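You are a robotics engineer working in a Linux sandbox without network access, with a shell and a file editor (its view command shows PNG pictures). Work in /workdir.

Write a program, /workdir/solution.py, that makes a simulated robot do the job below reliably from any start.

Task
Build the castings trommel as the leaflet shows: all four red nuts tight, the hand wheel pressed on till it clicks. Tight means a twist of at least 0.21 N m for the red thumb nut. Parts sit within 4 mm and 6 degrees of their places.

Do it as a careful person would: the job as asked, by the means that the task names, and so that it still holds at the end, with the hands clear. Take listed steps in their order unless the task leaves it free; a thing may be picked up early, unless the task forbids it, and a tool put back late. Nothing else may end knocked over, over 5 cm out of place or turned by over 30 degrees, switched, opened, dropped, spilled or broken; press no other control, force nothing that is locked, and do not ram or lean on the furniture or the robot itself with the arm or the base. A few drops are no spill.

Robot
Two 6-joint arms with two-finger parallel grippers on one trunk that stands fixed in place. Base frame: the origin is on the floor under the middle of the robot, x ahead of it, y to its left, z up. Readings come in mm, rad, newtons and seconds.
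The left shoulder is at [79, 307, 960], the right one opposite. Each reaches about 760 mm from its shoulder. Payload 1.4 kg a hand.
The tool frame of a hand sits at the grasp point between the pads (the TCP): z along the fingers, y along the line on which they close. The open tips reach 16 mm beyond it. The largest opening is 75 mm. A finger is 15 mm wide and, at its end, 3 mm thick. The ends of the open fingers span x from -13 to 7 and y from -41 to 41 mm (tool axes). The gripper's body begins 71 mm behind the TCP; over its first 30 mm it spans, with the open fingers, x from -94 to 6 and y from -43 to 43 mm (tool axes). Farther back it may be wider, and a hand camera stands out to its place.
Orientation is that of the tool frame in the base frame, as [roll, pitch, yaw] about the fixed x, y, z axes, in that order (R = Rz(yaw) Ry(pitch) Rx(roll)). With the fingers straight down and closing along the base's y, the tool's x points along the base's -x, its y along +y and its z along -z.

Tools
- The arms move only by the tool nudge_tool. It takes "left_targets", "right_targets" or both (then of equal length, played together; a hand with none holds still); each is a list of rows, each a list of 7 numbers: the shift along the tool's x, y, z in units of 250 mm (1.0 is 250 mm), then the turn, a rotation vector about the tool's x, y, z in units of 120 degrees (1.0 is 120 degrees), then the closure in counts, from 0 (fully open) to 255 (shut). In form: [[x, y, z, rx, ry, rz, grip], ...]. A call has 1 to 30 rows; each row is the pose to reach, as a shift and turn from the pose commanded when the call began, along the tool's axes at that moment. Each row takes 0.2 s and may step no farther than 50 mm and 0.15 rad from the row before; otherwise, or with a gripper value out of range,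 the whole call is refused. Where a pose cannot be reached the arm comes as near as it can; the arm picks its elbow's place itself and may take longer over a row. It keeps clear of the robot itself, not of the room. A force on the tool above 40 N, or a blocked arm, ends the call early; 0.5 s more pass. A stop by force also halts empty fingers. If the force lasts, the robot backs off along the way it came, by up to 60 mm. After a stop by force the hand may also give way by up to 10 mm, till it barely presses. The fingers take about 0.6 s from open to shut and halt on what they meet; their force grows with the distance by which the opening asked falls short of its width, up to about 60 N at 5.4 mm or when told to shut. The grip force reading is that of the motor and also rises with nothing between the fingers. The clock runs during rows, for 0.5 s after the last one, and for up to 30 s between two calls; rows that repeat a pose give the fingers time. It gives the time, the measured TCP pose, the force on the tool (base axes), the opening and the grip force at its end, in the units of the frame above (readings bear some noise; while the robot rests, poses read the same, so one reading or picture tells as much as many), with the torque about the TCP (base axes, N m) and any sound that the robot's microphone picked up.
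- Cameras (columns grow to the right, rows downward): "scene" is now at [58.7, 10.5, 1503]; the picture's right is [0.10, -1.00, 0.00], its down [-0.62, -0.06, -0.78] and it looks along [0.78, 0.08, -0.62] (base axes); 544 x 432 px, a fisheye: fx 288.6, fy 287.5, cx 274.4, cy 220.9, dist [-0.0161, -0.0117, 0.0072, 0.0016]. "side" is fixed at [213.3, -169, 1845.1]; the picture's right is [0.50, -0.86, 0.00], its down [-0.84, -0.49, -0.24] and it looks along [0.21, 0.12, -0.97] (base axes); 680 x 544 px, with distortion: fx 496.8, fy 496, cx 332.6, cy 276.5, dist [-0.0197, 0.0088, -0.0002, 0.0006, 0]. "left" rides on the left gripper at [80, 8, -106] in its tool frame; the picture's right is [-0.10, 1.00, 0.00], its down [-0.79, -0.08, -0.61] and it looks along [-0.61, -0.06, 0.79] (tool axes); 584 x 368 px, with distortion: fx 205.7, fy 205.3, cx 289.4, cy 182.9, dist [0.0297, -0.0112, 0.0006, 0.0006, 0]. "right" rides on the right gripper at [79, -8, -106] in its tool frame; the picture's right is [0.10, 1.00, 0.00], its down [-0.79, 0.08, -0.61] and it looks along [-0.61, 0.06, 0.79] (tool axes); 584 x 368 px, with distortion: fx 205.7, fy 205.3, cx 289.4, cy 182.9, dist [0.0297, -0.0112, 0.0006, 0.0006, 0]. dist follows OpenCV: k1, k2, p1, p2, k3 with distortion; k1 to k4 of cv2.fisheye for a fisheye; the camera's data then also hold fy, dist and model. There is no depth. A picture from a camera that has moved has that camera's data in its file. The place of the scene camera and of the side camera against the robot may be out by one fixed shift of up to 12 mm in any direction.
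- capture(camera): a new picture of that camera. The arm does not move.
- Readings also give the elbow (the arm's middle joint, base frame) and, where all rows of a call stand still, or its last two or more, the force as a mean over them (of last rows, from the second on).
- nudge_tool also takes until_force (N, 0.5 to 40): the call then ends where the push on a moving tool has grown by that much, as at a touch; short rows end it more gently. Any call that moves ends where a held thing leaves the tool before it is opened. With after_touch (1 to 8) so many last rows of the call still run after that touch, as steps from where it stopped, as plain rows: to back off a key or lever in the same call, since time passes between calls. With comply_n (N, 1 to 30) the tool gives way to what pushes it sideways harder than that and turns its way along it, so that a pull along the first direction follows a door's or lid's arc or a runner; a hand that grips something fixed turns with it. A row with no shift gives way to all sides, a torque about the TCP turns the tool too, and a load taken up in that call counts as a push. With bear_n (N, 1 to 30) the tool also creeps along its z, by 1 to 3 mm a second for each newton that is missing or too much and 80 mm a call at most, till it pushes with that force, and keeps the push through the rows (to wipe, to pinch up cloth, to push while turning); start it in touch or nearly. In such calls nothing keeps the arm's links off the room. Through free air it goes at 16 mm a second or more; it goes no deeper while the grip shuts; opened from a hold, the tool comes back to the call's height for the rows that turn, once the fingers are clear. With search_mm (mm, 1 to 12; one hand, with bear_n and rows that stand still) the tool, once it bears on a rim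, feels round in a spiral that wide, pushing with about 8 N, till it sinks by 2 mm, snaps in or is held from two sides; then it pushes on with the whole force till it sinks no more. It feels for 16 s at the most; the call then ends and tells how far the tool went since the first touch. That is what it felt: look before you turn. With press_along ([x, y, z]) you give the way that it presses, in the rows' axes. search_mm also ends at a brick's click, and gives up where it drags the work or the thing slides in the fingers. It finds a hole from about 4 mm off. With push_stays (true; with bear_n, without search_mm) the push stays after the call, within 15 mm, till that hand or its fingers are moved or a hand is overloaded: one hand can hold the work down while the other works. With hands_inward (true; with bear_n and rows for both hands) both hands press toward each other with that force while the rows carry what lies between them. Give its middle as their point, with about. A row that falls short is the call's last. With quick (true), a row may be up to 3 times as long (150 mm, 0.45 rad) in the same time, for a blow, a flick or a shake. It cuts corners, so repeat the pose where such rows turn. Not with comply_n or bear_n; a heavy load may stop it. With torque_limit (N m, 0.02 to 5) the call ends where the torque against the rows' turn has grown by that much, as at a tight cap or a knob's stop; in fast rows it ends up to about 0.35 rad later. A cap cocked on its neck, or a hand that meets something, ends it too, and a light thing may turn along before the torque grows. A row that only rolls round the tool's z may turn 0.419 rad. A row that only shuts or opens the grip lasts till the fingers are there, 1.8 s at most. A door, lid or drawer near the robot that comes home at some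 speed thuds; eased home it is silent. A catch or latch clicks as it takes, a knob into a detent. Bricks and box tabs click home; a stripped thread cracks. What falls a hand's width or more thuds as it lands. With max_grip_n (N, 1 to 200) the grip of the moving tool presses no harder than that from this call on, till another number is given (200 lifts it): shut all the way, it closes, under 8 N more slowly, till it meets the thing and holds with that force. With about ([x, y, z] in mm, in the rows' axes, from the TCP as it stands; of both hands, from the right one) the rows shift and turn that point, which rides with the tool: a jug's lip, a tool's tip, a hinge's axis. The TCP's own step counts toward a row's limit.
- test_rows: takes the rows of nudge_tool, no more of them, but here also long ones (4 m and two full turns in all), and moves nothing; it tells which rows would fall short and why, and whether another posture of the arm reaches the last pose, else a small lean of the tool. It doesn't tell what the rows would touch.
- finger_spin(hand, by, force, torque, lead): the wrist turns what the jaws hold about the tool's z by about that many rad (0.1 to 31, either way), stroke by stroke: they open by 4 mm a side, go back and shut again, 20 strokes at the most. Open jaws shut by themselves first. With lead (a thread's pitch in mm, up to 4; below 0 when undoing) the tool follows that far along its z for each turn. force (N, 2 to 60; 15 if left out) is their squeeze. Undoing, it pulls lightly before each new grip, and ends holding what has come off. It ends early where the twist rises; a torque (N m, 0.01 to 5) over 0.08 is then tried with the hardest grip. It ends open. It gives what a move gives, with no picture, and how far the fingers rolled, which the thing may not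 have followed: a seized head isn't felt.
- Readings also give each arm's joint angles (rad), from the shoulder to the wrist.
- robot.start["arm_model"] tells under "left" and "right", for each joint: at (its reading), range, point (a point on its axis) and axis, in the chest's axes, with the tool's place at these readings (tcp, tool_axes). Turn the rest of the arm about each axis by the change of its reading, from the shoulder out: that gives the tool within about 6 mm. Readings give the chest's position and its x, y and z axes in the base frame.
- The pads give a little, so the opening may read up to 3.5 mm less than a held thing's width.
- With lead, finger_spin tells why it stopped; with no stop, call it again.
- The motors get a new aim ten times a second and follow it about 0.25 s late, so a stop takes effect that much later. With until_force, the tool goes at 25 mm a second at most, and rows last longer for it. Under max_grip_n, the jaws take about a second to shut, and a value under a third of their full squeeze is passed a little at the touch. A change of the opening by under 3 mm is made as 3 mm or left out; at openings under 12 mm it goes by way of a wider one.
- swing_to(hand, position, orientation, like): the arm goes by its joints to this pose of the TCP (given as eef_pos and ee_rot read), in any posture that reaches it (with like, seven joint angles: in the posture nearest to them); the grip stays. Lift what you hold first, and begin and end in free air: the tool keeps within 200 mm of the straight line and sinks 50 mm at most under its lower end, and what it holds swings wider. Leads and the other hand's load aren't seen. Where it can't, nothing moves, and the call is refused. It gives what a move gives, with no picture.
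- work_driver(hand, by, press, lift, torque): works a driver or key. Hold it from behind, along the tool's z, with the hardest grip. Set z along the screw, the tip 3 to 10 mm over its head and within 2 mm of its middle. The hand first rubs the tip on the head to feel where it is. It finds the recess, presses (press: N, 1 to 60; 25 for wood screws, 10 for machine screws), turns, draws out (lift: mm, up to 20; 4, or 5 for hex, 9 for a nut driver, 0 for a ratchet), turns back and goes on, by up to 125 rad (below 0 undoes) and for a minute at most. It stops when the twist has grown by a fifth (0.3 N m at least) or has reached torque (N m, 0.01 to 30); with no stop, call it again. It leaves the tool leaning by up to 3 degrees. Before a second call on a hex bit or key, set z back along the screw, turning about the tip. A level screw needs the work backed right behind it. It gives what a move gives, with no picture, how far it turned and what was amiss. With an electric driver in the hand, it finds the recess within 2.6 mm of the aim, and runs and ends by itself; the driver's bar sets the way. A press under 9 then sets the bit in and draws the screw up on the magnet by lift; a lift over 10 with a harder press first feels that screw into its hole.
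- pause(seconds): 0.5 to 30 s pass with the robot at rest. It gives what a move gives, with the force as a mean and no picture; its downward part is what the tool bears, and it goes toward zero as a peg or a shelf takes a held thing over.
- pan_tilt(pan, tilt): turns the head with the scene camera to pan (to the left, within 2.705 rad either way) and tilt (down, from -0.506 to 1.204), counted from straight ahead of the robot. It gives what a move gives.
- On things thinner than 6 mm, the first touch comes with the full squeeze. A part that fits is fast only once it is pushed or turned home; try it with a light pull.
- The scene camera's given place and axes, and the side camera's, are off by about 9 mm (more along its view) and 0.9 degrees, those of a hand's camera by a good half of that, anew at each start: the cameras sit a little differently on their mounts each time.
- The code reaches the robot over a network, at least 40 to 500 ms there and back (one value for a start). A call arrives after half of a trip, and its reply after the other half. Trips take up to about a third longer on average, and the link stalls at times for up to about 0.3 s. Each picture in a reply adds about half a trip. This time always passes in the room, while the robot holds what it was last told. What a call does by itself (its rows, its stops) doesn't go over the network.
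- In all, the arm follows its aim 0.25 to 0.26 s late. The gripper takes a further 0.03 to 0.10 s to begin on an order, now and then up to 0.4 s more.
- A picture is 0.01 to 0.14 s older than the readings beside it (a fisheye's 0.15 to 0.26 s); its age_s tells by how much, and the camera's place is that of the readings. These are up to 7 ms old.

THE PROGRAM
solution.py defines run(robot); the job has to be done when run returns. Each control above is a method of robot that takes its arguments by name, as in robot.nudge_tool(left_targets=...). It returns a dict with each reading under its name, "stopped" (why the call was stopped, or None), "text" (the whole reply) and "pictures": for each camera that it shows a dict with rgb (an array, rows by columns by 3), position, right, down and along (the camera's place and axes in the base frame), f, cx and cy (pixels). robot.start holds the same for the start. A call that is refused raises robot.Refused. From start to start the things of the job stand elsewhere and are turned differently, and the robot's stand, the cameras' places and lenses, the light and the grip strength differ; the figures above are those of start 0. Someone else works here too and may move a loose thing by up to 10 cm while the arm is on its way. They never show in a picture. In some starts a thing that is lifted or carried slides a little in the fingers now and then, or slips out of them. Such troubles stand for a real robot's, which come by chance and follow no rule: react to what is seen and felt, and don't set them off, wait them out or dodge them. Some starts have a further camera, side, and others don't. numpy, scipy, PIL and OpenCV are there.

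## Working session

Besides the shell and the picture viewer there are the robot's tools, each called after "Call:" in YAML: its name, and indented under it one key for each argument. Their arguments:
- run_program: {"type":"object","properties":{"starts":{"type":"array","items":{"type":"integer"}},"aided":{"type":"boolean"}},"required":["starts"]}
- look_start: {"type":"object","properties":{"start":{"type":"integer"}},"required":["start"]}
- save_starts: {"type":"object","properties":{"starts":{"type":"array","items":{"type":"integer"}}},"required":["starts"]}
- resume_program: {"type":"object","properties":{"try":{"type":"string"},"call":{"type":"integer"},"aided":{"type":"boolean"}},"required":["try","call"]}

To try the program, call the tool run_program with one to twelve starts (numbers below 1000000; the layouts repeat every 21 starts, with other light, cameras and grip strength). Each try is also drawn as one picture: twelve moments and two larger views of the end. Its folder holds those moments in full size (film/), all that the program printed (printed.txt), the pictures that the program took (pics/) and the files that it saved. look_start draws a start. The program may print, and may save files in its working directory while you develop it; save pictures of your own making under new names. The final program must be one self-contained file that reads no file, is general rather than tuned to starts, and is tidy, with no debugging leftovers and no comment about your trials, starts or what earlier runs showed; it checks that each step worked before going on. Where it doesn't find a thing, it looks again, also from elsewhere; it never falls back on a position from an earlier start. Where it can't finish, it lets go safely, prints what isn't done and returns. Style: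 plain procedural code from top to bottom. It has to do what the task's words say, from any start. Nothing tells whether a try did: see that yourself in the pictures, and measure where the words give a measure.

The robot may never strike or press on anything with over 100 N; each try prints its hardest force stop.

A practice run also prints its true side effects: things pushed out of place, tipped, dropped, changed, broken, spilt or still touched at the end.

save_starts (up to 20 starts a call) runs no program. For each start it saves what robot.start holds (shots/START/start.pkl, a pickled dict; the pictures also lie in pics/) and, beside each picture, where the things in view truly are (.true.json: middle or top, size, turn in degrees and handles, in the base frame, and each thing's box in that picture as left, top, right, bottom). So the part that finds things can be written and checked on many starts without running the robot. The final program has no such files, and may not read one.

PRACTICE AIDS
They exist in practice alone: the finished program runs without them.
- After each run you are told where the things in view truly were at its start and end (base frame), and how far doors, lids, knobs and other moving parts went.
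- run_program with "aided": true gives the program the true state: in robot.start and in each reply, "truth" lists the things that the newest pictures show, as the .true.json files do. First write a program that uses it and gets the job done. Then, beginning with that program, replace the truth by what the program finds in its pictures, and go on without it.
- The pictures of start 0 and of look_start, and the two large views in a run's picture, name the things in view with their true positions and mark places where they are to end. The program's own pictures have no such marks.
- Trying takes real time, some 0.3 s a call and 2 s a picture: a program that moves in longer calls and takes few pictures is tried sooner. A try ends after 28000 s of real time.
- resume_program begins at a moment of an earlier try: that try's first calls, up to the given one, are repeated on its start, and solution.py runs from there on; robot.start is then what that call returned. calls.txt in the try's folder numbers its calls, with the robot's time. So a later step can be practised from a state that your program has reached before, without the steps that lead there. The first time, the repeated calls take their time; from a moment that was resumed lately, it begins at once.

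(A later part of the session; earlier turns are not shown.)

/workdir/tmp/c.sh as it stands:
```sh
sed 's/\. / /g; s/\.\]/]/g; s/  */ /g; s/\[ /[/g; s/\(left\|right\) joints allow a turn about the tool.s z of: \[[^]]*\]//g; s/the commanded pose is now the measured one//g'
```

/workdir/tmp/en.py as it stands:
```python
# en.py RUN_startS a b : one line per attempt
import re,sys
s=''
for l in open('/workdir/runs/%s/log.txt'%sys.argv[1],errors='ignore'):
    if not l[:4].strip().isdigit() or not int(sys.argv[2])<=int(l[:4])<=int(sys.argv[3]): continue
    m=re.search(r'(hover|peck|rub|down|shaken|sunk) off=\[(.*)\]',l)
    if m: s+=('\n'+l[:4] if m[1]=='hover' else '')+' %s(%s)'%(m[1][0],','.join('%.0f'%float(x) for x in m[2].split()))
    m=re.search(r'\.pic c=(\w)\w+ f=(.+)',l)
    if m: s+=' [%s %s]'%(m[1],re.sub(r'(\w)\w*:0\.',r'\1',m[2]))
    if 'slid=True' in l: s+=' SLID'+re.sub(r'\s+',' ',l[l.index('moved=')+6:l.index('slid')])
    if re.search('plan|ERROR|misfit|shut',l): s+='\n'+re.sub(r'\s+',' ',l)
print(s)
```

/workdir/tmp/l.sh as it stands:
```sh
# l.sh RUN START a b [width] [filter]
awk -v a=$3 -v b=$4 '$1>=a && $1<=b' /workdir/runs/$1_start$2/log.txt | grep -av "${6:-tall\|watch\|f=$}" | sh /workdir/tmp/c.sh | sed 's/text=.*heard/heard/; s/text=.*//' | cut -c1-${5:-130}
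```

```bash
cd /workdir && export OMP_NUM_THREADS=1 OPENBLAS_NUM_THREADS=1 && sh tmp/l.sh 018 1147 195 372 150 "tall\|watch\|f=$\|hang\|route" | awk 'NR<22 || NR>40' ; for s in 1147:wheel 1153:hopper 1136:brush; do IFS=: read a k <<< "$s"; n=$(grep -a "plan $k" runs/018_start$a/log.txt | head -1 | awk '{print $1}'); m=$(grep -a "== $k" runs/018_start$a/log.txt | awk '{print $1}'); echo "== $a $k $n $m"; python3 tmp/en.py 018_start$a $n $m | cut -c1-170; done; sh tmp/l.sh 018 1138 194 226 150 "tall\|watch\|f=$\|hang\|route"
```

```text
 195 477 stroke by=45.00 M=0.10 w=27.40 miss=[0.3 1 0.4]
 196 480 stroke by=45.00 M=0.09 w=27.40 miss=[-0.9 0.9 -0.7]
 197 483 stroke by=45.00 M=0.39 w=27.40 miss=[-1.1 1.6 1.3]
 197 483 run down left=0.30
 198 485 stroke by=0.00 M=0.06 w=26.60 miss=[-1.3 2 0.9]
 205 491 snug w=26.60 r=[58 52 72 68 69 81 102]
 209 496 nut height first h=0.42 seen=True
 209 496 nut height h=0.42
 209 496 .pic c=left f=bed:0.64(0.4) nut:0.75(1.6)
 209 496 == nut True real=918 cpu=66
 210 496 plan nut hand=right cost=0.40 k=5 spot=False
 213 507 .pic c=right f=right:0.77(1.3) bed:0.62(2.6) nut:0.70(3.1)
 215 512 at grasp miss=[1.2 -1 -0.8]
 216 513 shut width=27.70 due=27.60
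 217 515 lifted short=-3.05
 219 519 .pic c=right f=bed:0.58(1.1) nut:0.79(1.2)
 221 522 hover off=[1.5 0 6.9] attempt=0
 221 522 .pic c=right f=bed:0.58(0.8)
 222 526 peck off=[0.4 -0.3 -7.2]
 223 527 down off=[1.1 0.1 0.4]
 226 530 misfit nut found=True shift=[2.1 0.7 0.7] turn=0.34
 246 590 stroke by=45.00 M=0.07 w=28.40 miss=[-0.6 -2.1 -3.3]
 247 593 stroke by=45.00 M=0.04 w=28.10 miss=[-0.8 -2.7 -4.1]
 248 597 stroke by=45.00 M=0.30 w=29.20 miss=[1.4 -0.9 -4.1]
 249 600 stroke by=45.00 M=0.10 w=27.40 miss=[-0.6 -2 -4 ]
 250 603 stroke by=45.00 M=0.10 w=27.40 miss=[-0.8 -1.4 -2.4]
 251 606 stroke by=45.00 M=0.12 w=27.40 miss=[-1.1 -3 -2.7]
 252 609 stroke by=45.00 M=0.07 w=27.40 miss=[-0.5 -2.3 -4.3]
 253 612 stroke by=45.00 M=0.12 w=27.40 miss=[-0.6 -1.9 -3.6]
 254 615 stroke by=45.00 M=0.13 w=27.40 miss=[-1 -2.4 -4.4]
 255 619 stroke by=45.00 M=0.42 w=29.50 miss=[0.5 -2.5 -4.1]
 256 622 stroke by=45.00 M=0.12 w=27.40 miss=[-0.8 -2.5 -3.9]
 257 625 stroke by=45.00 M=0.13 w=27.40 miss=[-0.9 -2.8 -4 ]
 258 628 stroke by=45.00 M=0.13 w=27.40 miss=[-0.4 -1.8 -3.9]
 259 631 stroke by=45.00 M=0.07 w=27.40 miss=[-0.4 -1.8 -3.6]
 260 634 stroke by=45.00 M=0.09 w=27.40 miss=[-1 -2.8 -4.2]
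 261 637 stroke by=45.00 M=0.07 w=27.40 miss=[-1 -3 -4.2]
 262 640 stroke by=45.00 M=0.13 w=27.40 miss=[-0.4 -2.1 -3.8]
 263 643 stroke by=45.00 M=0.11 w=27.40 miss=[-0.8 -2.1 -3.4]
 264 646 stroke by=45.00 M=0.11 w=27.40 miss=[-1 -2.6 -3.8]
 265 649 stroke by=45.00 M=0.12 w=27.40 miss=[-1.2 -3.2 -3.3]
 266 653 stroke by=45.00 M=0.45 w=29.90 miss=[0.9 -3.1 -4 ]
 267 656 stroke by=45.00 M=0.42 w=29.50 miss=[-0.2 -2.6 -3.2]
 267 656 run down left=2.02
 268 659 stroke by=0.00 M=0.00 w=27.00 miss=[0.5 -2.2 -4 ]
 275 664 snug w=27.00 r=[14 13 11 13 12 8 10]
 276 667 stroke by=0.00 M=0.06 w=27.00 miss=[0.2 -1.9 -3.8]
 283 672 snug w=27.00 r=[14 14 10 17 11 12 9]
 285 676 stroke by=0.00 M=0.04 w=27.40 miss=[0.4 -1.8 -4.2]
 292 682 snug w=27.00 r=[9 9 8 15 11 -9 5]
 294 685 stroke by=0.00 M=-0.03 w=27.00 miss=[1.4 -2 -4.1]
 301 691 snug w=27.00 r=[13 14 20 22 22 20 10]
 303 694 stroke by=0.00 M=0.05 w=27.00 miss=[1.6 -2.5 -3.6]
 310 700 snug w=27.00 r=[10 8 13 16 14 3 12]
 312 704 stroke by=0.00 M=-0.02 w=28.80 miss=[1.4 -2.2 -3.7]
 319 710 snug w=28.80 r=[13 8 8 2 17 12 6]
 320 712 stroke by=0.00 M=-0.01 w=28.80 miss=[1.8 -2.9 -4.4]
 328 719 snug w=28.10 r=[15 12 12 15 53 60 16 12]
 329 721 stroke by=0.00 M=0.00 w=27.70 miss=[2 -3 -4]
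 336 727 snug w=27.00 r=[8 16 18 38 19 12 15]
 338 730 stroke by=0.00 M=0.03 w=26.60 miss=[1.4 -2.3 -3.4]
 345 736 snug w=26.60 r=[6 7 13 9 10 10 11]
 347 740 ERROR e=a nut is not tight on its seat
 349 744 .pic c=scene f=bed:0.52(3.8) left_:0.58(4.4) right:0.61(3.0)
 350 744 plan strokes hand=right cost=45.00 k=20 spot=False closing=-180.00
 352 750 nut height first h=1.22 seen=True
 352 750 nut height h=1.22
 352 750 .pic c=right f=bed:0.63(0.4) nut:0.71(2.2)
 354 752 .pic c=right f=bed:0.61(0.4) bed:0.62(0.3)
 356 757 at grasp miss=[2.8 -1.2 2.5]
 357 761 stroke by=45.00 M=0.02 w=27.40 miss=[-1 -2.9 -3.6]
 358 764 stroke by=45.00 M=0.34 w=28.80 miss=[-0.2 -2.5 -3.7]
 359 768 stroke by=45.00 M=0.38 w=28.40 miss=[0.3 -0.8 -2.7]
 360 771 stroke by=45.00 M=0.43 w=28.40 miss=[0.2 -1.1 -3.3]
 360 771 run down left=2.10
 361 773 stroke by=0.00 M=-0.01 w=28.40 miss=[1.9 -1.8 -2.9]
 370 781 snug w=27.00 r=[80 88 80 90 64 57 31 94 128]
== 1147 wheel 717 781

 717 1600 misfit hopper found=True shift=[-0. -0.9 -0.3] turn=1.04  [l b66(1.7) h50(1.6)]
 717 1600 plan wheel hand=right cost=0.13 k=4 spot=False  [r r80(1.3) b00(0.0) w44(1.9)]
 723 1616 shut width=51.80 due=54.40  [r b59(1.8) w46(2.5)] [l b68(1.1) d60(1.8) w39(2.8)] [l b55(1.6) d76(0.8)]
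 737 h(1,-1,6) [r b60(1.2)] p(-1,-0,-1) r(2,1,-2)
 741 h(-1,-1,5) [r b62(0.7)] p(1,0,-2) r(2,-1,-2)
 745 h(0,-1,7) [r b56(0.6)] p(1,-1,-2) r(4,-0,-2)
 749 h(1,-0,5) [r b58(0.6)] p(0,1,-2) r(2,-2,-2)
 753 h(-0,2,6) [r b60(0.8)] p(-0,-2,-3) r(1,-2,-3)
 757 h(-0,-2,6) [r b60(0.3)] p(4,-1,-3) r(1,0,-3)
 761 h(1,1,6) [r b59(0.1)] p(-1,2,-4) d(-1,2,1) [l b50(0.8)]
 781 1752 misfit drum found=True shift=[ 0.9 -1.4 0.5] turn=0.83  [l b53(1.0) d66(1.9)]
== 1153 hopper 659 699

 659 1708 plan hopper hand=left cost=0.00 k=20 spot=False  [l l77(3.2) h45(2.3)]
 665 1726 shut width=55.50 due=56  [l b66(1.9) h39(1.5)]
 670 h(2,-2,4) [l b68(0.5)] p(-0,-3,1) r(-0,-5,2)
 674 h(0,-4,6) [l b65(1.1)] p(1,-4,1) r(-2,-4,2)
 678 h(1,-4,5) [l b62(1.4)] p(1,-4,2) r(0,-2,2)
 682 h(0,-2,8) [l b61(0.4)] p(1,-2,2) r(-2,-4,2)
 686 h(0,-3,6) [l b58(0.2)] p(-2,-4,2) r(-0,-5,2) SLID[-1.7 -1.1 1.9 1. -4.2 0.4] 
 690 h(-10,1,4) [l b60(0.1) h44(0.6)] p(1,-4,-0) r(-2,-4,-0) SLID[-0.8 0.4 2.8 0.3 0.6 -0.9] 
 694 h(1,-3,4) [l b63(0.2) h33(0.9)] p(-0,-1,-8) d(-0,0,0)
 699 1829 misfit hopper found=True shift=[ 0.9 -0.2 1.3] turn=1.90  [l b64(1.5) h48(2.6)]
 699 1829 plan wheel hand=right cost=0.13 k=4 spot=False 
== 1136 brush 461 489

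 461 1207 plan brush hand=right cost=1.75 k=127 spot=False  [r r84(1.0) b69(2.3)]
 466 1221 shut width=63.60 due=63.40  SLID[-3.8 -0.2 -2. -0.1 17.5 -0.5]  [r b79(0.5) b51(0.6)] SLID[ 0.1 -0.1 -0.1 -0.7 -0. -0.5]  [r b50(0.5) b55(1.5)]
 473 h(0,-5,-1) [r b56(0.4)] p(-1,0,-2) r(-3,1,-3) SLID[-0.3 -0.2 0.5 -0.2 0.1 -0.1]  [r b59(0.5) b52(0.9)]
 479 h(2,4,5) [l b70(1.1) b56(3.9)] p(-0,0,-2) r(2,-0,-13) d(0,-0,14) s(1,2,13) s(1,2,10) s(1,1,-2)
 489 1291 misfit brush found=True shift=[0.9 2.3 2.5] turn=6.61  [r b59(0.8) b38(4.7)]
 194 539 plan nut hand=right cost=1.40 k=6 spot=False
 197 550 ERROR e=the nut is not where it was
 197 550 .pic c=right f=right:0.66(3.6) nut:0.00(0.0)
 203 562 .pic c=scene f=bed:0.52(1.6) left_:0.63(6.2) right:0.67(1.5)
 205 562 .pic c=scene f=bed:0.52(1.3)
 207 569 .pic c=right f=right:0.67(1.4) bed:0.50(0.7)
 209 573 plan nut hand=right cost=4.85 k=5 spot=False
 209 573 .pic c=right f=right:0.76(2.3) bed:0.55(2.0)
 211 580 ERROR e=the nut is not where it was
 211 580 .pic c=right f=right:0.77(1.1) bed:0.55(1.0) nut:0.00(2.8)
 219 597 .pic c=scene f=bed:0.52(0.8) left_:0.62(5.4) right:0.67(1.9)
 221 597 .pic c=scene f=bed:0.52(0.7)
 223 603 .pic c=right f=right:0.67(2.0) bed:0.50(0.4)
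 225 607 plan nut hand=right cost=4.74 k=5 spot=False
 225 607 .pic c=right f=right:0.76(2.1) bed:0.57(1.8)
```

```bash
cd /workdir && ls && wc -l src/*.py && cat build.sh && cat dev/x5.py
```

```text
__pycache__
build.sh
common.py
dev
dev.py
dims.json
kin.py
lg.sh
load.py
old
pics
pm.py
raw.py
runs
shots
snap.py
solution.py
src
start0
tmp
zoom.py
   204 src/a_geom.py
   106 src/b_parts.py
   171 src/c_see.py
    43 src/d_arm.py
   182 src/e_know.py
   294 src/f_find.py
   262 src/g_move.py
   228 src/h_plan.py
   209 src/i_look.py
   276 src/j_act.py
   285 src/k_work.py
    65 src/l_job.py
  2325 total
#!/bin/bash
cd /workdir; cat src/[a-z]_*.py dev/harness.py "$@" > solution.py; python3 -m py_compile solution.py && wc -l solution.py
def experiment(robot): full_run(robot)
```

```bash
cd /workdir && cat src/a_geom.py src/b_parts.py src/c_see.py
```

```text
"""Builds the castings trommel in the order of its leaflet.

Every part has a small solid model.  The models are matched to the edges in the pictures, which gives the
places of the parts and the errors of the arms.  Lengths are in mm, poses are 4 x 4 matrices.
"""
import cv2
import numpy as np
from numpy.linalg import inv
from scipy.linalg import block_diag
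from scipy.spatial import ConvexHull
from scipy.spatial.transform import Rotation

PI = np.pi
DEG = PI / 180
X, Y, Z = np.eye(3)


# ---------------------------------------------------------------- poses

def rotv(v):
    return cv2.Rodrigues(np.asarray(v, float).reshape(3, 1))[0]


def logr(R):
    return Rotation.from_matrix(R[:3, :3]).as_rotvec()


def pose(R=np.eye(3), p=(0, 0, 0)):
    T = np.eye(4)
    T[:3, :3], T[:3, 3] = R[:3, :3], p
    return T


def at(x=0.0, y=0.0, z=0.0):
    T = np.zeros(np.broadcast(x, y, z).shape + (4, 4)) + np.eye(4)
    T[..., 0, 3], T[..., 1, 3], T[..., 2, 3] = x, y, z
    return T


def turn(i, j, a):
    T = np.zeros(np.shape(a) + (4, 4)) + np.eye(4)
    T[..., i, i] = T[..., j, j] = np.cos(a)
    T[..., j, i] = np.sin(a)
    T[..., i, j] = -T[..., j, i]
    return T


def rx(a):
    return turn(1, 2, a)


def ry(a):
    return turn(2, 0, a)


def rz(a):
    return turn(0, 1, a)


def apply(T, points):
    moved = np.asarray(points) @ np.swapaxes(T[..., :3, :3], -1, -2)
    return moved + (T[..., :3, 3] if np.ndim(points) == 1 else T[..., None, :3, 3])


def norm(v):
    return np.linalg.norm(v, axis=-1)


def unit(v):
    v = np.asarray(v, float)
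    return v / (norm(v)[..., None] + 1e-12)


def angle(a, b):
    return np.arccos(np.clip(unit(a) @ unit(b), -1, 1))


def wrap(a, period=2 * PI):
    return (a + period / 2) % period - period / 2


def yaw_of(T):
    return np.arctan2(T[1, 0], T[0, 0])


def twist(d, centre):
    """The motion that shifts by d[:3] and turns by d[3:] about the centre."""
    R = rotv(d[3:])
    return pose(R, centre - R @ centre + d[:3])


def twist_of(M, centre):
    return np.r_[apply(M, centre) - centre, logr(M)]


def recentre(old, new):
    """The matrix that takes a small twist about one point to the same twist about another."""
    A = np.eye(6)
    A[:3, 3:] = np.cross(np.eye(3), np.asarray(old) - new)
    return A


def between(A, B, s):
    return twist(s * twist_of(B @ inv(A), A[:3, 3]), A[:3, 3]) @ A


def spread(*sigmas):
    """A covariance from three lengths and three angles in degrees."""
    return np.diag((np.array(sigmas, float) * [1, 1, 1, DEG, DEG, DEG]) ** 2)


def turned(C, T):
    A = np.kron(np.eye(2), T[:3, :3])
    return A @ C @ A.T


# ---------------------------------------------------------------- solids

def loft(low, high):
    """The convex solid between two polygons: its face planes and its edges with their two face normals."""
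    low, high = np.array(low, float), np.array(high, float)
    middle = (low.mean(0) + high.mean(0)) / 2
    low2, high2 = np.roll(low, -1, 0), np.roll(high, -1, 0)
    normals = unit(np.r_[np.cross(high2 - low, high - low2), [np.cross(low, low2).sum(0), np.cross(high, high2).sum(0)]])
    anchors = np.r_[low, [low[0], high[0]]]
    normals *= np.sign(((anchors - middle) * normals).sum(1))[:, None]
    sides = normals[:-2]
    edges = np.r_[np.stack([low, low2, sides, 0 * sides + normals[-2]], 1),
                  np.stack([high, high2, sides, 0 * sides + normals[-1]], 1),
                  np.stack([low, high, sides, np.roll(sides, 1, 0)], 1)]
    return np.c_[normals, (normals * anchors).sum(1)], edges


def prism(outline, z0, z1, T=np.eye(4), top=None):
    top = outline if top is None else top
    return loft(apply(T, [(x, y, z0) for x, y in outline]), apply(T, [(x, y, z1) for x, y in top]))


def box(x0, x1, y0, y1, z0, z1, T=np.eye(4)):
    return prism([(x0, y0), (x1, y0), (x1, y1), (x0, y1)], z0, z1, T)


def circle(r, n):
    return [(r * np.cos(a), r * np.sin(a)) for a in np.arange(n) * 2 * PI / n]


def rod(r, z0, z1, T=np.eye(4)):
    return prism(circle(r, 16 if r < 7 else 28 if r < 35 else 64), z0, z1, T)


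def inside(shape, points):
    within = np.maximum.reduceat(points @ shape['planes'][:, :3].T - shape['planes'][:, 3], shape['first'], 1) < 0
    return (within[:, 0::2] & ~within[:, 1::2]).any(1)


def make_shape(pieces, step=2.5):
    """A shape from pieces (paint, solid) or (paint, solid, hollow), with points along its edges."""
    nothing = (np.array([[0, 0, 1, -1e4], [0, 0, -1, -1e4]]), np.zeros((0, 4, 3)))
    solids = [s for piece in pieces for s in (piece[1], piece[2] if len(piece) > 2 else nothing)]
    shape = dict(planes=np.concatenate([s[0] for s in solids]), paint=np.array([PAINTS[p[0]] for p in pieces]),
                 first=np.cumsum([0] + [len(s[0]) for s in solids[:-1]]))
    edges = np.concatenate([s[1] for s in solids])
    sharp = (edges[:, 2] * edges[:, 3]).sum(1) < 0.68
    keep = sharp | np.concatenate([np.full(len(s[1]), k % 2 == 0) for k, s in enumerate(solids)])
    edges, sharp = edges[keep], sharp[keep]
    counts = np.ceil(norm(edges[:, 1] - edges[:, 0]) / step - 0.03).astype(int).clip(1)
    index = np.repeat(np.arange(len(edges)), counts)
    share = np.concatenate([(np.arange(n) + 0.5) / n for n in counts])[:, None]
    a, b, n1, n2 = edges[index].transpose(1, 0, 2)
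    points, along = a + share * (b - a), unit(b - a)
    filled = sum(inside(shape, points + 0.4 * (np.cos(t) * n1 + np.sin(t) * np.cross(along, n1))).astype(int)
                 for t in (np.arange(12) + 0.5) * PI / 6)
    real = np.where(sharp[index], filled % 6 != 0, filled <= 6)
    shape.update(points=points[real], along=along[real], n1=n1[real], n2=n2[real], sharp=sharp[index][real])
    shape['corners'] = edges[ConvexHull(edges[:, 0]).vertices, 0]
    shape['centre'], shape['half'] = (points.min(0) + points.max(0)) / 2, np.ptp(points, axis=0) / 2
    shape['walls'] = np.concatenate([np.r_[solid[:, 3], hollow[:, 3] + 100 * ((rims[:, 0] @ hollow[:, :3].T).max(0) < hollow[:, 3])]
                                     for (solid, rims), (hollow, _) in zip(solids[0::2], solids[1::2])])
    shape['radius'] = norm(points - shape['centre']).max() + step
    return shape


def cast(things, origin, rays):
    """For each ray the distance to the first thing that it meets, that thing's number and its paint."""
    depth, owner, paint = np.full(len(rays), 1e5), np.full(len(rays), -1), np.zeros((len(rays), 3))
    for k, thing in enumerate(things):
        shape, T = thing['shape'], thing['T']
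        to = apply(T, shape['centre']) - origin
        near = np.flatnonzero(to @ to - np.maximum(rays @ to, 0) ** 2 < shape['radius'] ** 2)
        if not len(near):
            continue
        normals = shape['planes'][:, :3]
        slope = (rays[near] @ T[:3, :3] @ normals.T + 1e-12).astype(np.float32)
        t = (shape['planes'][:, 3] - normals @ apply(inv(T), origin)).astype(np.float32) / slope
        enter = np.maximum.reduceat(np.where(slope < 0, t, -1e6), shape['first'], 1)
        leave = np.minimum.reduceat(np.where(slope > 0, t, 1e6), shape['first'], 1)
        hit = enter[:, 0::2]
        hit = np.where((enter[:, 1::2] < hit + 0.01) & (hit < leave[:, 1::2]), leave[:, 1::2] + 0.01, hit)
        hit = np.where((hit < leave[:, 0::2]) & (hit > 0), hit, 1e6)
        first = hit.min(1) < depth[near]
        near = near[first]
        depth[near], owner[near], paint[near] = hit.min(1)[first], k, shape['paint'][hit.argmin(1)[first]]
    return depth, owner, paint



# ---------------------------------------------------------------- the parts

PAINTS = dict(grey=(-0.1, 0.01, 0), steel=(-0.3, -0.05, 0.05), white=(0.1, 0.02, 0.02), black=(-1.3, 0.05, 0.02),
              wood=(0.07, 0.14, 0.22), beech=(-0.14, 0.29, 0.4), yellow=(-0.25, 0.18, 0.85), orange=(-0.25, 0.52, 0.47),
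              brass=(-0.3, 0.25, 0.6), red=(-0.35, 0.65, 0.14), green=(-0.55, -0.32, 0.15), blue=(-0.5, -0.43, -0.46))
TABLE, BOARD = 740.0, 9.0
STUDS, RODS, SOCKET = [(-85, 0), (85, 0)], [(-45, 76.2), (45, 76.2)], (-128.8, 0)
CRADLES = [(x, y) for x in (114, 52) for y in (12.4, 78.4)]
POST_PEGS = [(-119, -1.5), (-69, -1.5)]
PEGS = [(x, y, 3.2, 21) for x in (-119, -59) for y in (-73, -138)] + [(x, y, 3.4, 34) for x, y in POST_PEGS] + [(31, 42, 5, 19)]


def rounded(a, b, r):
    return [(sx * (a - r + r * np.cos(t)), sy * (b - r + r * np.sin(t)))
            for sx, sy in ((1, 1), (-1, 1), (-1, -1), (1, -1)) for t in (np.arange(4) * PI / 6)[::sx * sy]]


def lobed(r, n):
    return [(r * np.cos(a + b), r * np.sin(a + b)) for a in (np.arange(n) + 0.5) * 2 * PI / n for b in (-0.75 / n, 0.75 / n)]


def forks(paint, T, z0, floor, top):
    """The two slotted cheeks that bear a roller."""
    pieces = []
    for x0, x1 in ((10.6, 15), (-15, -10.6)):
        pieces.append((paint, box(x0, x1, -11, 11, z0, floor, T)))
        pieces += [(paint, prism([(4 * s, floor), (11 * s, floor), (11 * s, top), (6.5 * s, top), (4 * s, top - 4)], x0, x1,
                                 T @ rz(PI / 2) @ rx(PI / 2))) for s in (1, -1)]
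    return pieces


def socket(paint, T):
    return paint, box(-14.5, 14.5, -14.5, 14.5, -0.2, 24.1, T), box(-10.1, 10.1, -10.1, 10.1, -0.2, 24.15, T)


def bed_pieces():
    pieces = [('green', box(-152, 152, -91.7, 91.7, 3.6, 13.8)), socket('green', at(*SOCKET, 14))]
    pieces += [('black', box(-1, 1, -1, 1, 0, 3.6, at(x, y))) for x in (130, -130) for y in (70, -70)]
    pieces += [('green', box(x - 1.2, x + 1.2, -59.6, 59.6, 13.8, 19)) for x in (-102.4, -67.8, 0, 67.8, 102.4, 150)]
    pieces += [('green', box(x0, x1, y - 1.2, y + 1.2, 13.8, 19)) for y in (58.4, -58.4) for x0, x1 in ((-66.6, 66.6), (103.6, 148.8))]
    return pieces + [('steel', rod(3.3, 13.8, 42.4, at(*p))) for p in STUDS] + [('steel', rod(3.8, 13.8, 140, at(*p))) for p in RODS]


def pan_pieces(paint, half):
    return [(paint, prism(rounded(half, 55, 5), 0, 32), prism(rounded(half - 1.8, 53.2, 3.2), 2, 32.05))]


def drum_pieces():
    return ([('blue', rod(56, z, z + 10), rod(43, z - 0.05, z + 10.05)) for z in (0, 85, 170)]
            + [('blue', rod(12, 170, 192)), ('steel', rod(6, 192, 204)), ('grey', rod(46, 10, 170), rod(45, 9.95, 170.05))])


def hopper_pieces():
    side = rx(PI / 2)
    return [('grey', prism([(-13, 0), (5, 0), (5, 77), (-13, 81.6)], -9, 9, side)),
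            ('grey', prism([(-30, 86), (30, 70.5), (30, 94), (8, 130), (-30, 130)], -28, 28, side),
             prism([(-28.2, 87.3), (30.05, 72.3), (30.05, 94.02), (8.03, 130.05), (-28.2, 130.05)], -26.2, 26.2, side))]


def finger_pieces(side, sections):
    cuts = [[(x0, side * y0, z), (x1, side * y0, z), (x1, side * y1, z), (x0, side * y1, z)] for z, x0, x1, y0, y1 in sections]
    return [('black', loft(a, b)) for a, b in zip(cuts, cuts[1:])]


SHAPES = dict(
    table=make_shape([('grey', box(0, 3000, -1500, 1500, -0.5, 0))], 8),
    leaflet=make_shape([('white', box(0, 1, -210, 210, 0, 303, ry(23 * DEG)))], 8),
    left_board=make_shape([('wood', box(-142, 142, -170, 170, 0, BOARD)), socket('wood', at(-61.5, -79, 5))]
                          + [piece for p in CRADLES for piece in forks('wood', at(*p), BOARD, 26, 36)], 4),
    right_board=make_shape([('wood', box(-142, 142, -170, 170, 0, BOARD))]
                           + [('wood', rod(r, BOARD, top, at(x, y))) for x, y, r, top in PEGS], 4),
    bed=make_shape(bed_pieces(), 3),
    stand=make_shape([('grey', box(-15, 15, -58, 58, 0, 12), rod(5.2, -0.05, 12.05))]
                     + forks('grey', at(0, 42), 12, 41.4, 53) + forks('grey', at(0, -42), 12, 41.4, 53), 2),
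    roller=make_shape([('yellow', rod(14.9, -7.5, 7.5)), ('yellow', rod(18, 7.5, 9)), ('yellow', rod(18, -9, -7.5)),
                       ('steel', rod(3.3, -16, 16))], 2),
    nut=make_shape([('brass', rod(9, 0, 6.2)), ('red', prism(lobed(15, 6), 6.2, 14.6)),
                    ('red', prism(lobed(15, 6), 14.6, 16, top=lobed(13.8, 6)), rod(4.3, 14, 16.05))], 2),
    post=make_shape([('white', rod(9, 0, 94), rod(4.45, -0.05, 94.05))]),
    black_pan=make_shape(pan_pieces('black', 30)),
    orange_pan=make_shape(pan_pieces('orange', 30)),
    white_pan=make_shape(pan_pieces('white', 20.5)),
    brush=make_shape([piece for s in (1, -1) for piece in (
        ('beech', box(0, 78 * s, -2, 20, 0, 16), rod(5.2, -0.05, 16.05, at(45 * s, 9))),
        ('black', box(10.6 * s, 74 * s, -19.3, -2, 0.3, 11.3)))]),
    drum=make_shape(drum_pieces(), 4),
    hopper=make_shape(hopper_pieces()),
    wheel=make_shape([('black', rod(12, 0, 14.4)), ('black', rod(27.2, 14.4, 23.2)),
                      ('black', prism(circle(27.2, 28), 23.2, 25.2, top=circle(25.4, 28)))]))

FINGER = [(13.7, -4.5, 7.4, -0.6, 2.3), (-10.4, -26, 7.9, 0.1, 6), (-22.9, -35.3, 8.1, 0.6, 10.2), (-35.4, -46.1, 8.3, 1.1, 15.6)]
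FINGERS = [make_shape(finger_pieces(side, FINGER), 1.5) for side in (1, -1)]
FINGER_ROOTS = [make_shape(finger_pieces(side, [(-33, -48, 9, 0, 16), (-56, -80, 9, 0, 29)]), 500) for side in (1, -1)]
PALM = make_shape([('black', box(-94, 8, -66, 66, -101, -55))], 500)

ROUND, PANS = ('nut', 'roller', 'post', 'drum', 'wheel'), ('black_pan', 'orange_pan', 'white_pan')
ON_SIDE = [rx(PI / 2), rx(-PI / 2), ry(PI / 2), ry(-PI / 2)]
OTHER_RESTS = dict(stand=[ry(PI / 2)], roller=[rx(PI / 2), rx(25 * DEG)], nut=[ry(PI / 2), ry(50 * DEG), rx(PI)],
                   post=[rx(PI / 2)], brush=[rx(-PI / 2)], drum=[rx(PI / 2)], wheel=[rx(43 * DEG), rx(PI)],
                   hopper=[rx(76 * DEG), rx(-76 * DEG), ry(70 * DEG), ry(-79 * DEG), rx(PI)] + ON_SIDE,
                   black_pan=[ry(PI / 2)], orange_pan=[ry(PI / 2)], white_pan=[ry(PI / 2)])
# Let go like this, a thing tips upright by itself.
LEANING = dict(nut=ry(30 * DEG), stand=ry(15 * DEG), brush=rx(-15 * DEG), black_pan=ry(20 * DEG), orange_pan=ry(20 * DEG), white_pan=ry(20 * DEG))
PERIODS = dict(stand=PI, roller=PI, nut=PI / 3, black_pan=PI, orange_pan=PI, white_pan=PI)

# ---------------------------------------------------------------- matching models to a picture

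def make_view(picture):
    rgb = picture['rgb'].astype(np.float32)
    U, _, Vt = np.linalg.svd(np.array([picture['right'], picture['down'], picture['along']]).T)
    return dict(rgb=cv2.GaussianBlur(rgb, (0, 0), 0.55), T=pose(U @ Vt, picture['position']), slopes={},
                focal=np.array([picture['f'], picture.get('fy', picture['f'])]), middle=np.array([picture['cx'], picture['cy']]),
                dist=np.array(picture.get('dist', np.zeros(5)), float), fisheye=picture.get('model') == 'fisheye')


def pixels(view, points):
    q, k = (np.asarray(points) - view['T'][:3, 3]) @ view['T'][:3, :3], view['dist']
    if view['fisheye']:
        r = norm(q[..., :2]) + 1e-9
        t = np.arctan2(r, q[..., 2])
        xy = q[..., :2] * (t * (1 + t ** 2 * (k[0] + t ** 2 * (k[1] + t ** 2 * (k[2] + t ** 2 * k[3])))) / r)[..., None]
    else:
        a, b = np.moveaxis(q[..., :2] / np.maximum(q[..., 2:], 0.1), -1, 0)
        r2 = np.minimum(a * a + b * b, 3.5)
        s = 1 + r2 * (k[0] + r2 * (k[1] + r2 * k[4])) + np.clip(2 * k[2] * b + 2 * k[3] * a, -0.1, 0.1)
        xy = np.stack([a * s + k[3] * r2, b * s + k[2] * r2], -1)
    return xy * view['focal'] + view['middle']


def in_picture(view, uv, border=4):
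    return ((uv > border) & (uv < np.array(view['rgb'].shape[1::-1]) - 1 - border)).all(-1)


def sample(image, uv):
    uv = uv.astype(np.float32)
    return cv2.remap(image, uv[..., 0], uv[..., 1], cv2.INTER_LINEAR, borderMode=cv2.BORDER_REPLICATE)


def tones(rgb):
    """Log brightness, log red over green and log green over blue: a colour cast only shifts these."""
    return np.log(rgb + 10) @ np.array([[1 / 3, 1, 0], [1 / 3, -1, 1], [1 / 3, 0, -1]], np.float32)


def outline(view, thing, scene, most=400):
    """The thing's edge points that show in the view, their normals there and the step in colour due at each."""
    shape, T, eye = thing['shape'], thing['T'], view['T'][:3, 3]
    to_eye = apply(inv(T), eye) - shape['points']
    front1, front2 = (to_eye * shape['n1']).sum(1) > 0, (to_eye * shape['n2']).sum(1) > 0
    index = np.flatnonzero(shape['sharp'] | (front1 != front2))
    index = index[in_picture(view, pixels(view, apply(T, shape['points'][index])))]
    index = np.sort(np.random.default_rng(0).permutation(index)[:2 * most])
    points, along = apply(T, shape['points'][index]), shape['along'][index] @ T[:3, :3].T
    distance, rays = norm(points - eye), unit(points - eye)
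    across = np.cross(rays, along)
    length = norm(across)
    shown = (cast(scene, eye, rays)[0] > distance - 0.8) & (length > 0.2)
    index, points, along, distance, rays, across = (a[shown] for a in (index, points, along, distance, rays, unit(across)))
    uv = pixels(view, points)
    tangent = pixels(view, points + 0.1 * along) - uv
    normal = unit(tangent)[:, ::-1] * [1, -1]
    normal *= np.sign((normal * (pixels(view, points + 0.1 * across) - uv)).sum(1))[:, None]
    side = 1.3 * across / view['focal'][0]
    _, owner, paint = cast(scene, eye, np.r_[rays + side, rays - side])
    step = paint[:len(uv)] - paint[len(uv):]
    step[:, 0] = np.sign(step[:, 0]) * np.clip(np.abs(step[:, 0]) - 0.55, 0, 0.6) * (norm(step[:, 1:]) < 0.6)
    step[norm(step) < 0.17] = 0
    masked = np.array([bool(t.get('mask')) and t is not thing for t in scene] + [False])[owner].reshape(2, -1).any(0)
    if thing.get('rim'):
        masked |= ~step.any(1) | (shape['points'][index, 2] < thing['rim'])
    weight = np.clip(10 * norm(tangent), 0.1, 1) * np.where(step.any(1), 1, 0.6)
    found = dict(index=index, points=points, uv=uv, normal=normal, step=step, weight=weight)
    return {key: value[~masked] for key, value in found.items()}


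def edge_worth(seen, step):
    """From 0 to 1, how well a step in tones that is seen matches the step that is due."""
    size = np.sqrt(seen[..., 0] ** 2 + 1.5 * (seen[..., 1] ** 2 + seen[..., 2] ** 2))
    due = (step * step).sum(-1)
    match = np.clip(2.2 * (seen * step).sum(-1) / (due + 1e-6), 0, 1)
    return size ** 2 / (size ** 2 + 0.07 ** 2) * np.where(due > 0, 0.15 + 0.85 * match, 0.8)


def shifts(view, points, centre):
    """How each point moves in the picture with a small twist of its thing."""
    slope = np.stack([pixels(view, points + 0.05 * e) - pixels(view, points - 0.05 * e) for e in np.eye(3)], -1) * 10
    return np.concatenate([slope, np.cross((points - centre)[:, None], slope)], -1)


def coarse_worth(view, uv, normal, step, blur):
    if blur not in view['slopes']:
        image = cv2.GaussianBlur(tones(view['rgb']), (0, 0), blur)
        view['slopes'][blur] = [cv2.Sobel(image, -1, a, 1 - a) * (blur + 0.5) / 4 for a in (1, 0)]
    du, dv = (sample(image, uv) for image in view['slopes'][blur])
    normal = normal.astype(np.float32)
    return edge_worth(du * normal[..., :1] + dv * normal[..., 1:], 1.4 * step.astype(np.float32))


def guesses(view, edge, centre, C, count):
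    """Likely twists within the covariance C, by trying many and narrowing in on the best few."""
    rng = np.random.default_rng(0)
    some = rng.choice(len(edge['uv']), min(len(edge['uv']), 160), replace=False, p=edge['weight'] / edge['weight'].sum())
    points, normal, step = edge['points'][some], edge['normal'][some], edge['step'][some]
    J, root = shifts(view, points, centre), np.linalg.cholesky(C + 1e-12 * np.eye(6))
    moves = J.reshape(-1, 6) @ root / np.sqrt(len(some))
    gain, axes = np.linalg.eigh(moves.T @ moves)
    reach = np.sqrt(gain.sum())
    if reach < 2.0:
        return [np.zeros(6)]
    tries = rng.normal(size=(int(np.clip(120 * reach, 300, 2000)), 6)) * 1.2
    for blur in (4.0, 2.5, 1.5, 1.0)[0 if reach > 14 else 1 if reach > 6 else 2:]:
        d = tries @ root.T
        moved = (points - centre) @ Rotation.from_rotvec(d[:, 3:]).as_matrix().transpose(0, 2, 1) + (centre + d[:, :3])[:, None]
        score = coarse_worth(view, pixels(view, moved), normal, step, blur).mean(1) - 0.003 * (tries ** 2).sum(1)
        best = []
        for _ in range(count + 3):
            best.append(tries[score.argmax()])
            score[((tries - best[-1]) @ axes) ** 2 @ gain < (1.5 * blur) ** 2] -= 1
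        around = rng.normal(size=(70, 1, 6)) / np.sqrt(2 + gain / (0.5 * blur) ** 2) @ axes.T
        tries = np.r_[best, (around + best).reshape(-1, 6)]
    return list(np.array(best[:count]) @ root.T)


def edge_offsets(view, edge, reach):
    """Along each normal: the places of the picture's edges, and their worth."""
    s = np.arange(-reach - 1, reach + 1.1, 0.5)
    line = edge['uv'][:, None] + s[:, None] * edge['normal'][:, None]
    beside = edge['normal'][:, None, ::-1] * [1, -1]
    rgb = sum(sample(view['rgb'], line + k * beside) for k in (-1, 0, 1)) / 3
    tone, plain = tones(rgb), (rgb / 16) ** 1.6
    worth = edge_worth(tone[:, 6:] - tone[:, :-6], edge['step'][:, None])
    size = norm(plain[:, 3:-1] - plain[:, 1:-3])
    before, here, after = size[:, :-2], size[:, 1:-1], size[:, 2:]
    peak = (here >= before) & (here > after)
    return s[3:-3] + np.clip(0.25 * (after - before) / (2 * here - before - after + 1e-6), -0.3, 0.3), worth * peak


def settle(view, group, scene, centre, C, d, most):
    """Moves the group from the twist d onto the nearest edges."""
    prior = np.linalg.inv(C + 1e-12 * np.eye(6))
    rest = [t for t in scene if not any(t is g for g in group)]
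    for widths in ((2.2, 1.7, 1.3, 1.0), (1.1, 0.8, 0.6, 0.6, 0.6)):
        M = twist(d, centre)
        moved = [dict(t, T=M @ t['T']) for t in group]
        edge = joined([outline(view, t, rest + moved, most) for t in moved])
        if len(edge['uv']) < 8:
            return dict(d=d, centre=centre, info=np.zeros((6, 6)), pull=np.zeros(6), score=0.0, count=0.0, edge=None)
        J = (shifts(view, edge['points'], centre + d[:3]) * edge['normal'][..., None]).sum(1)
        places, worth = edge_offsets(view, edge, 3 * widths[0] // 1 + 1)
        d0 = d
        for width in widths:
            miss = places - (J @ (d - d0))[:, None]
            w = worth * np.exp(-0.5 * (miss / width) ** 2)
            total = w.sum(1)
            miss = (w * miss).sum(1) / (total + 1e-9)
            weight = edge['weight'] * total / (total + 0.25) * np.minimum(1, 120 / edge['weight'].sum()) / max(width, 0.8) ** 2
            info = J.T @ (J * weight[:, None])
            pull = J.T @ (weight * miss) + info @ d
            d = np.linalg.solve(info + prior, pull)
    edge.update(miss=miss, fit=w.max(1), used=weight, J=J)
    return dict(d=d, centre=centre, info=info, pull=pull, edge=edge, count=edge['weight'].sum(),
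                score=edge['fit'] @ edge['weight'] / (edge['weight'].sum() + 3))


def joined(edges):
    return dict({key: np.concatenate([e[key] for e in edges]) for key in edges[0]},
                member=np.concatenate([np.full(len(e['uv']), k) for k, e in enumerate(edges)]))


def match(view, group, scene, centre, C, count=3, most=400):
    """The twist about the centre, within the covariance C, that lays a rigid group of things best on the picture."""
    edge = joined([outline(view, t, scene, most) for t in group])
    starts = guesses(view, edge, centre, C, count) if len(edge['uv']) >= 8 else [np.zeros(6)]
    fits = [settle(view, group, scene, centre, C, d, most) for d in starts]
    return max(fits, key=lambda f: f['score'] - 0.002 * f['d'] @ np.linalg.solve(C + 1e-12 * np.eye(6), f['d']))
```

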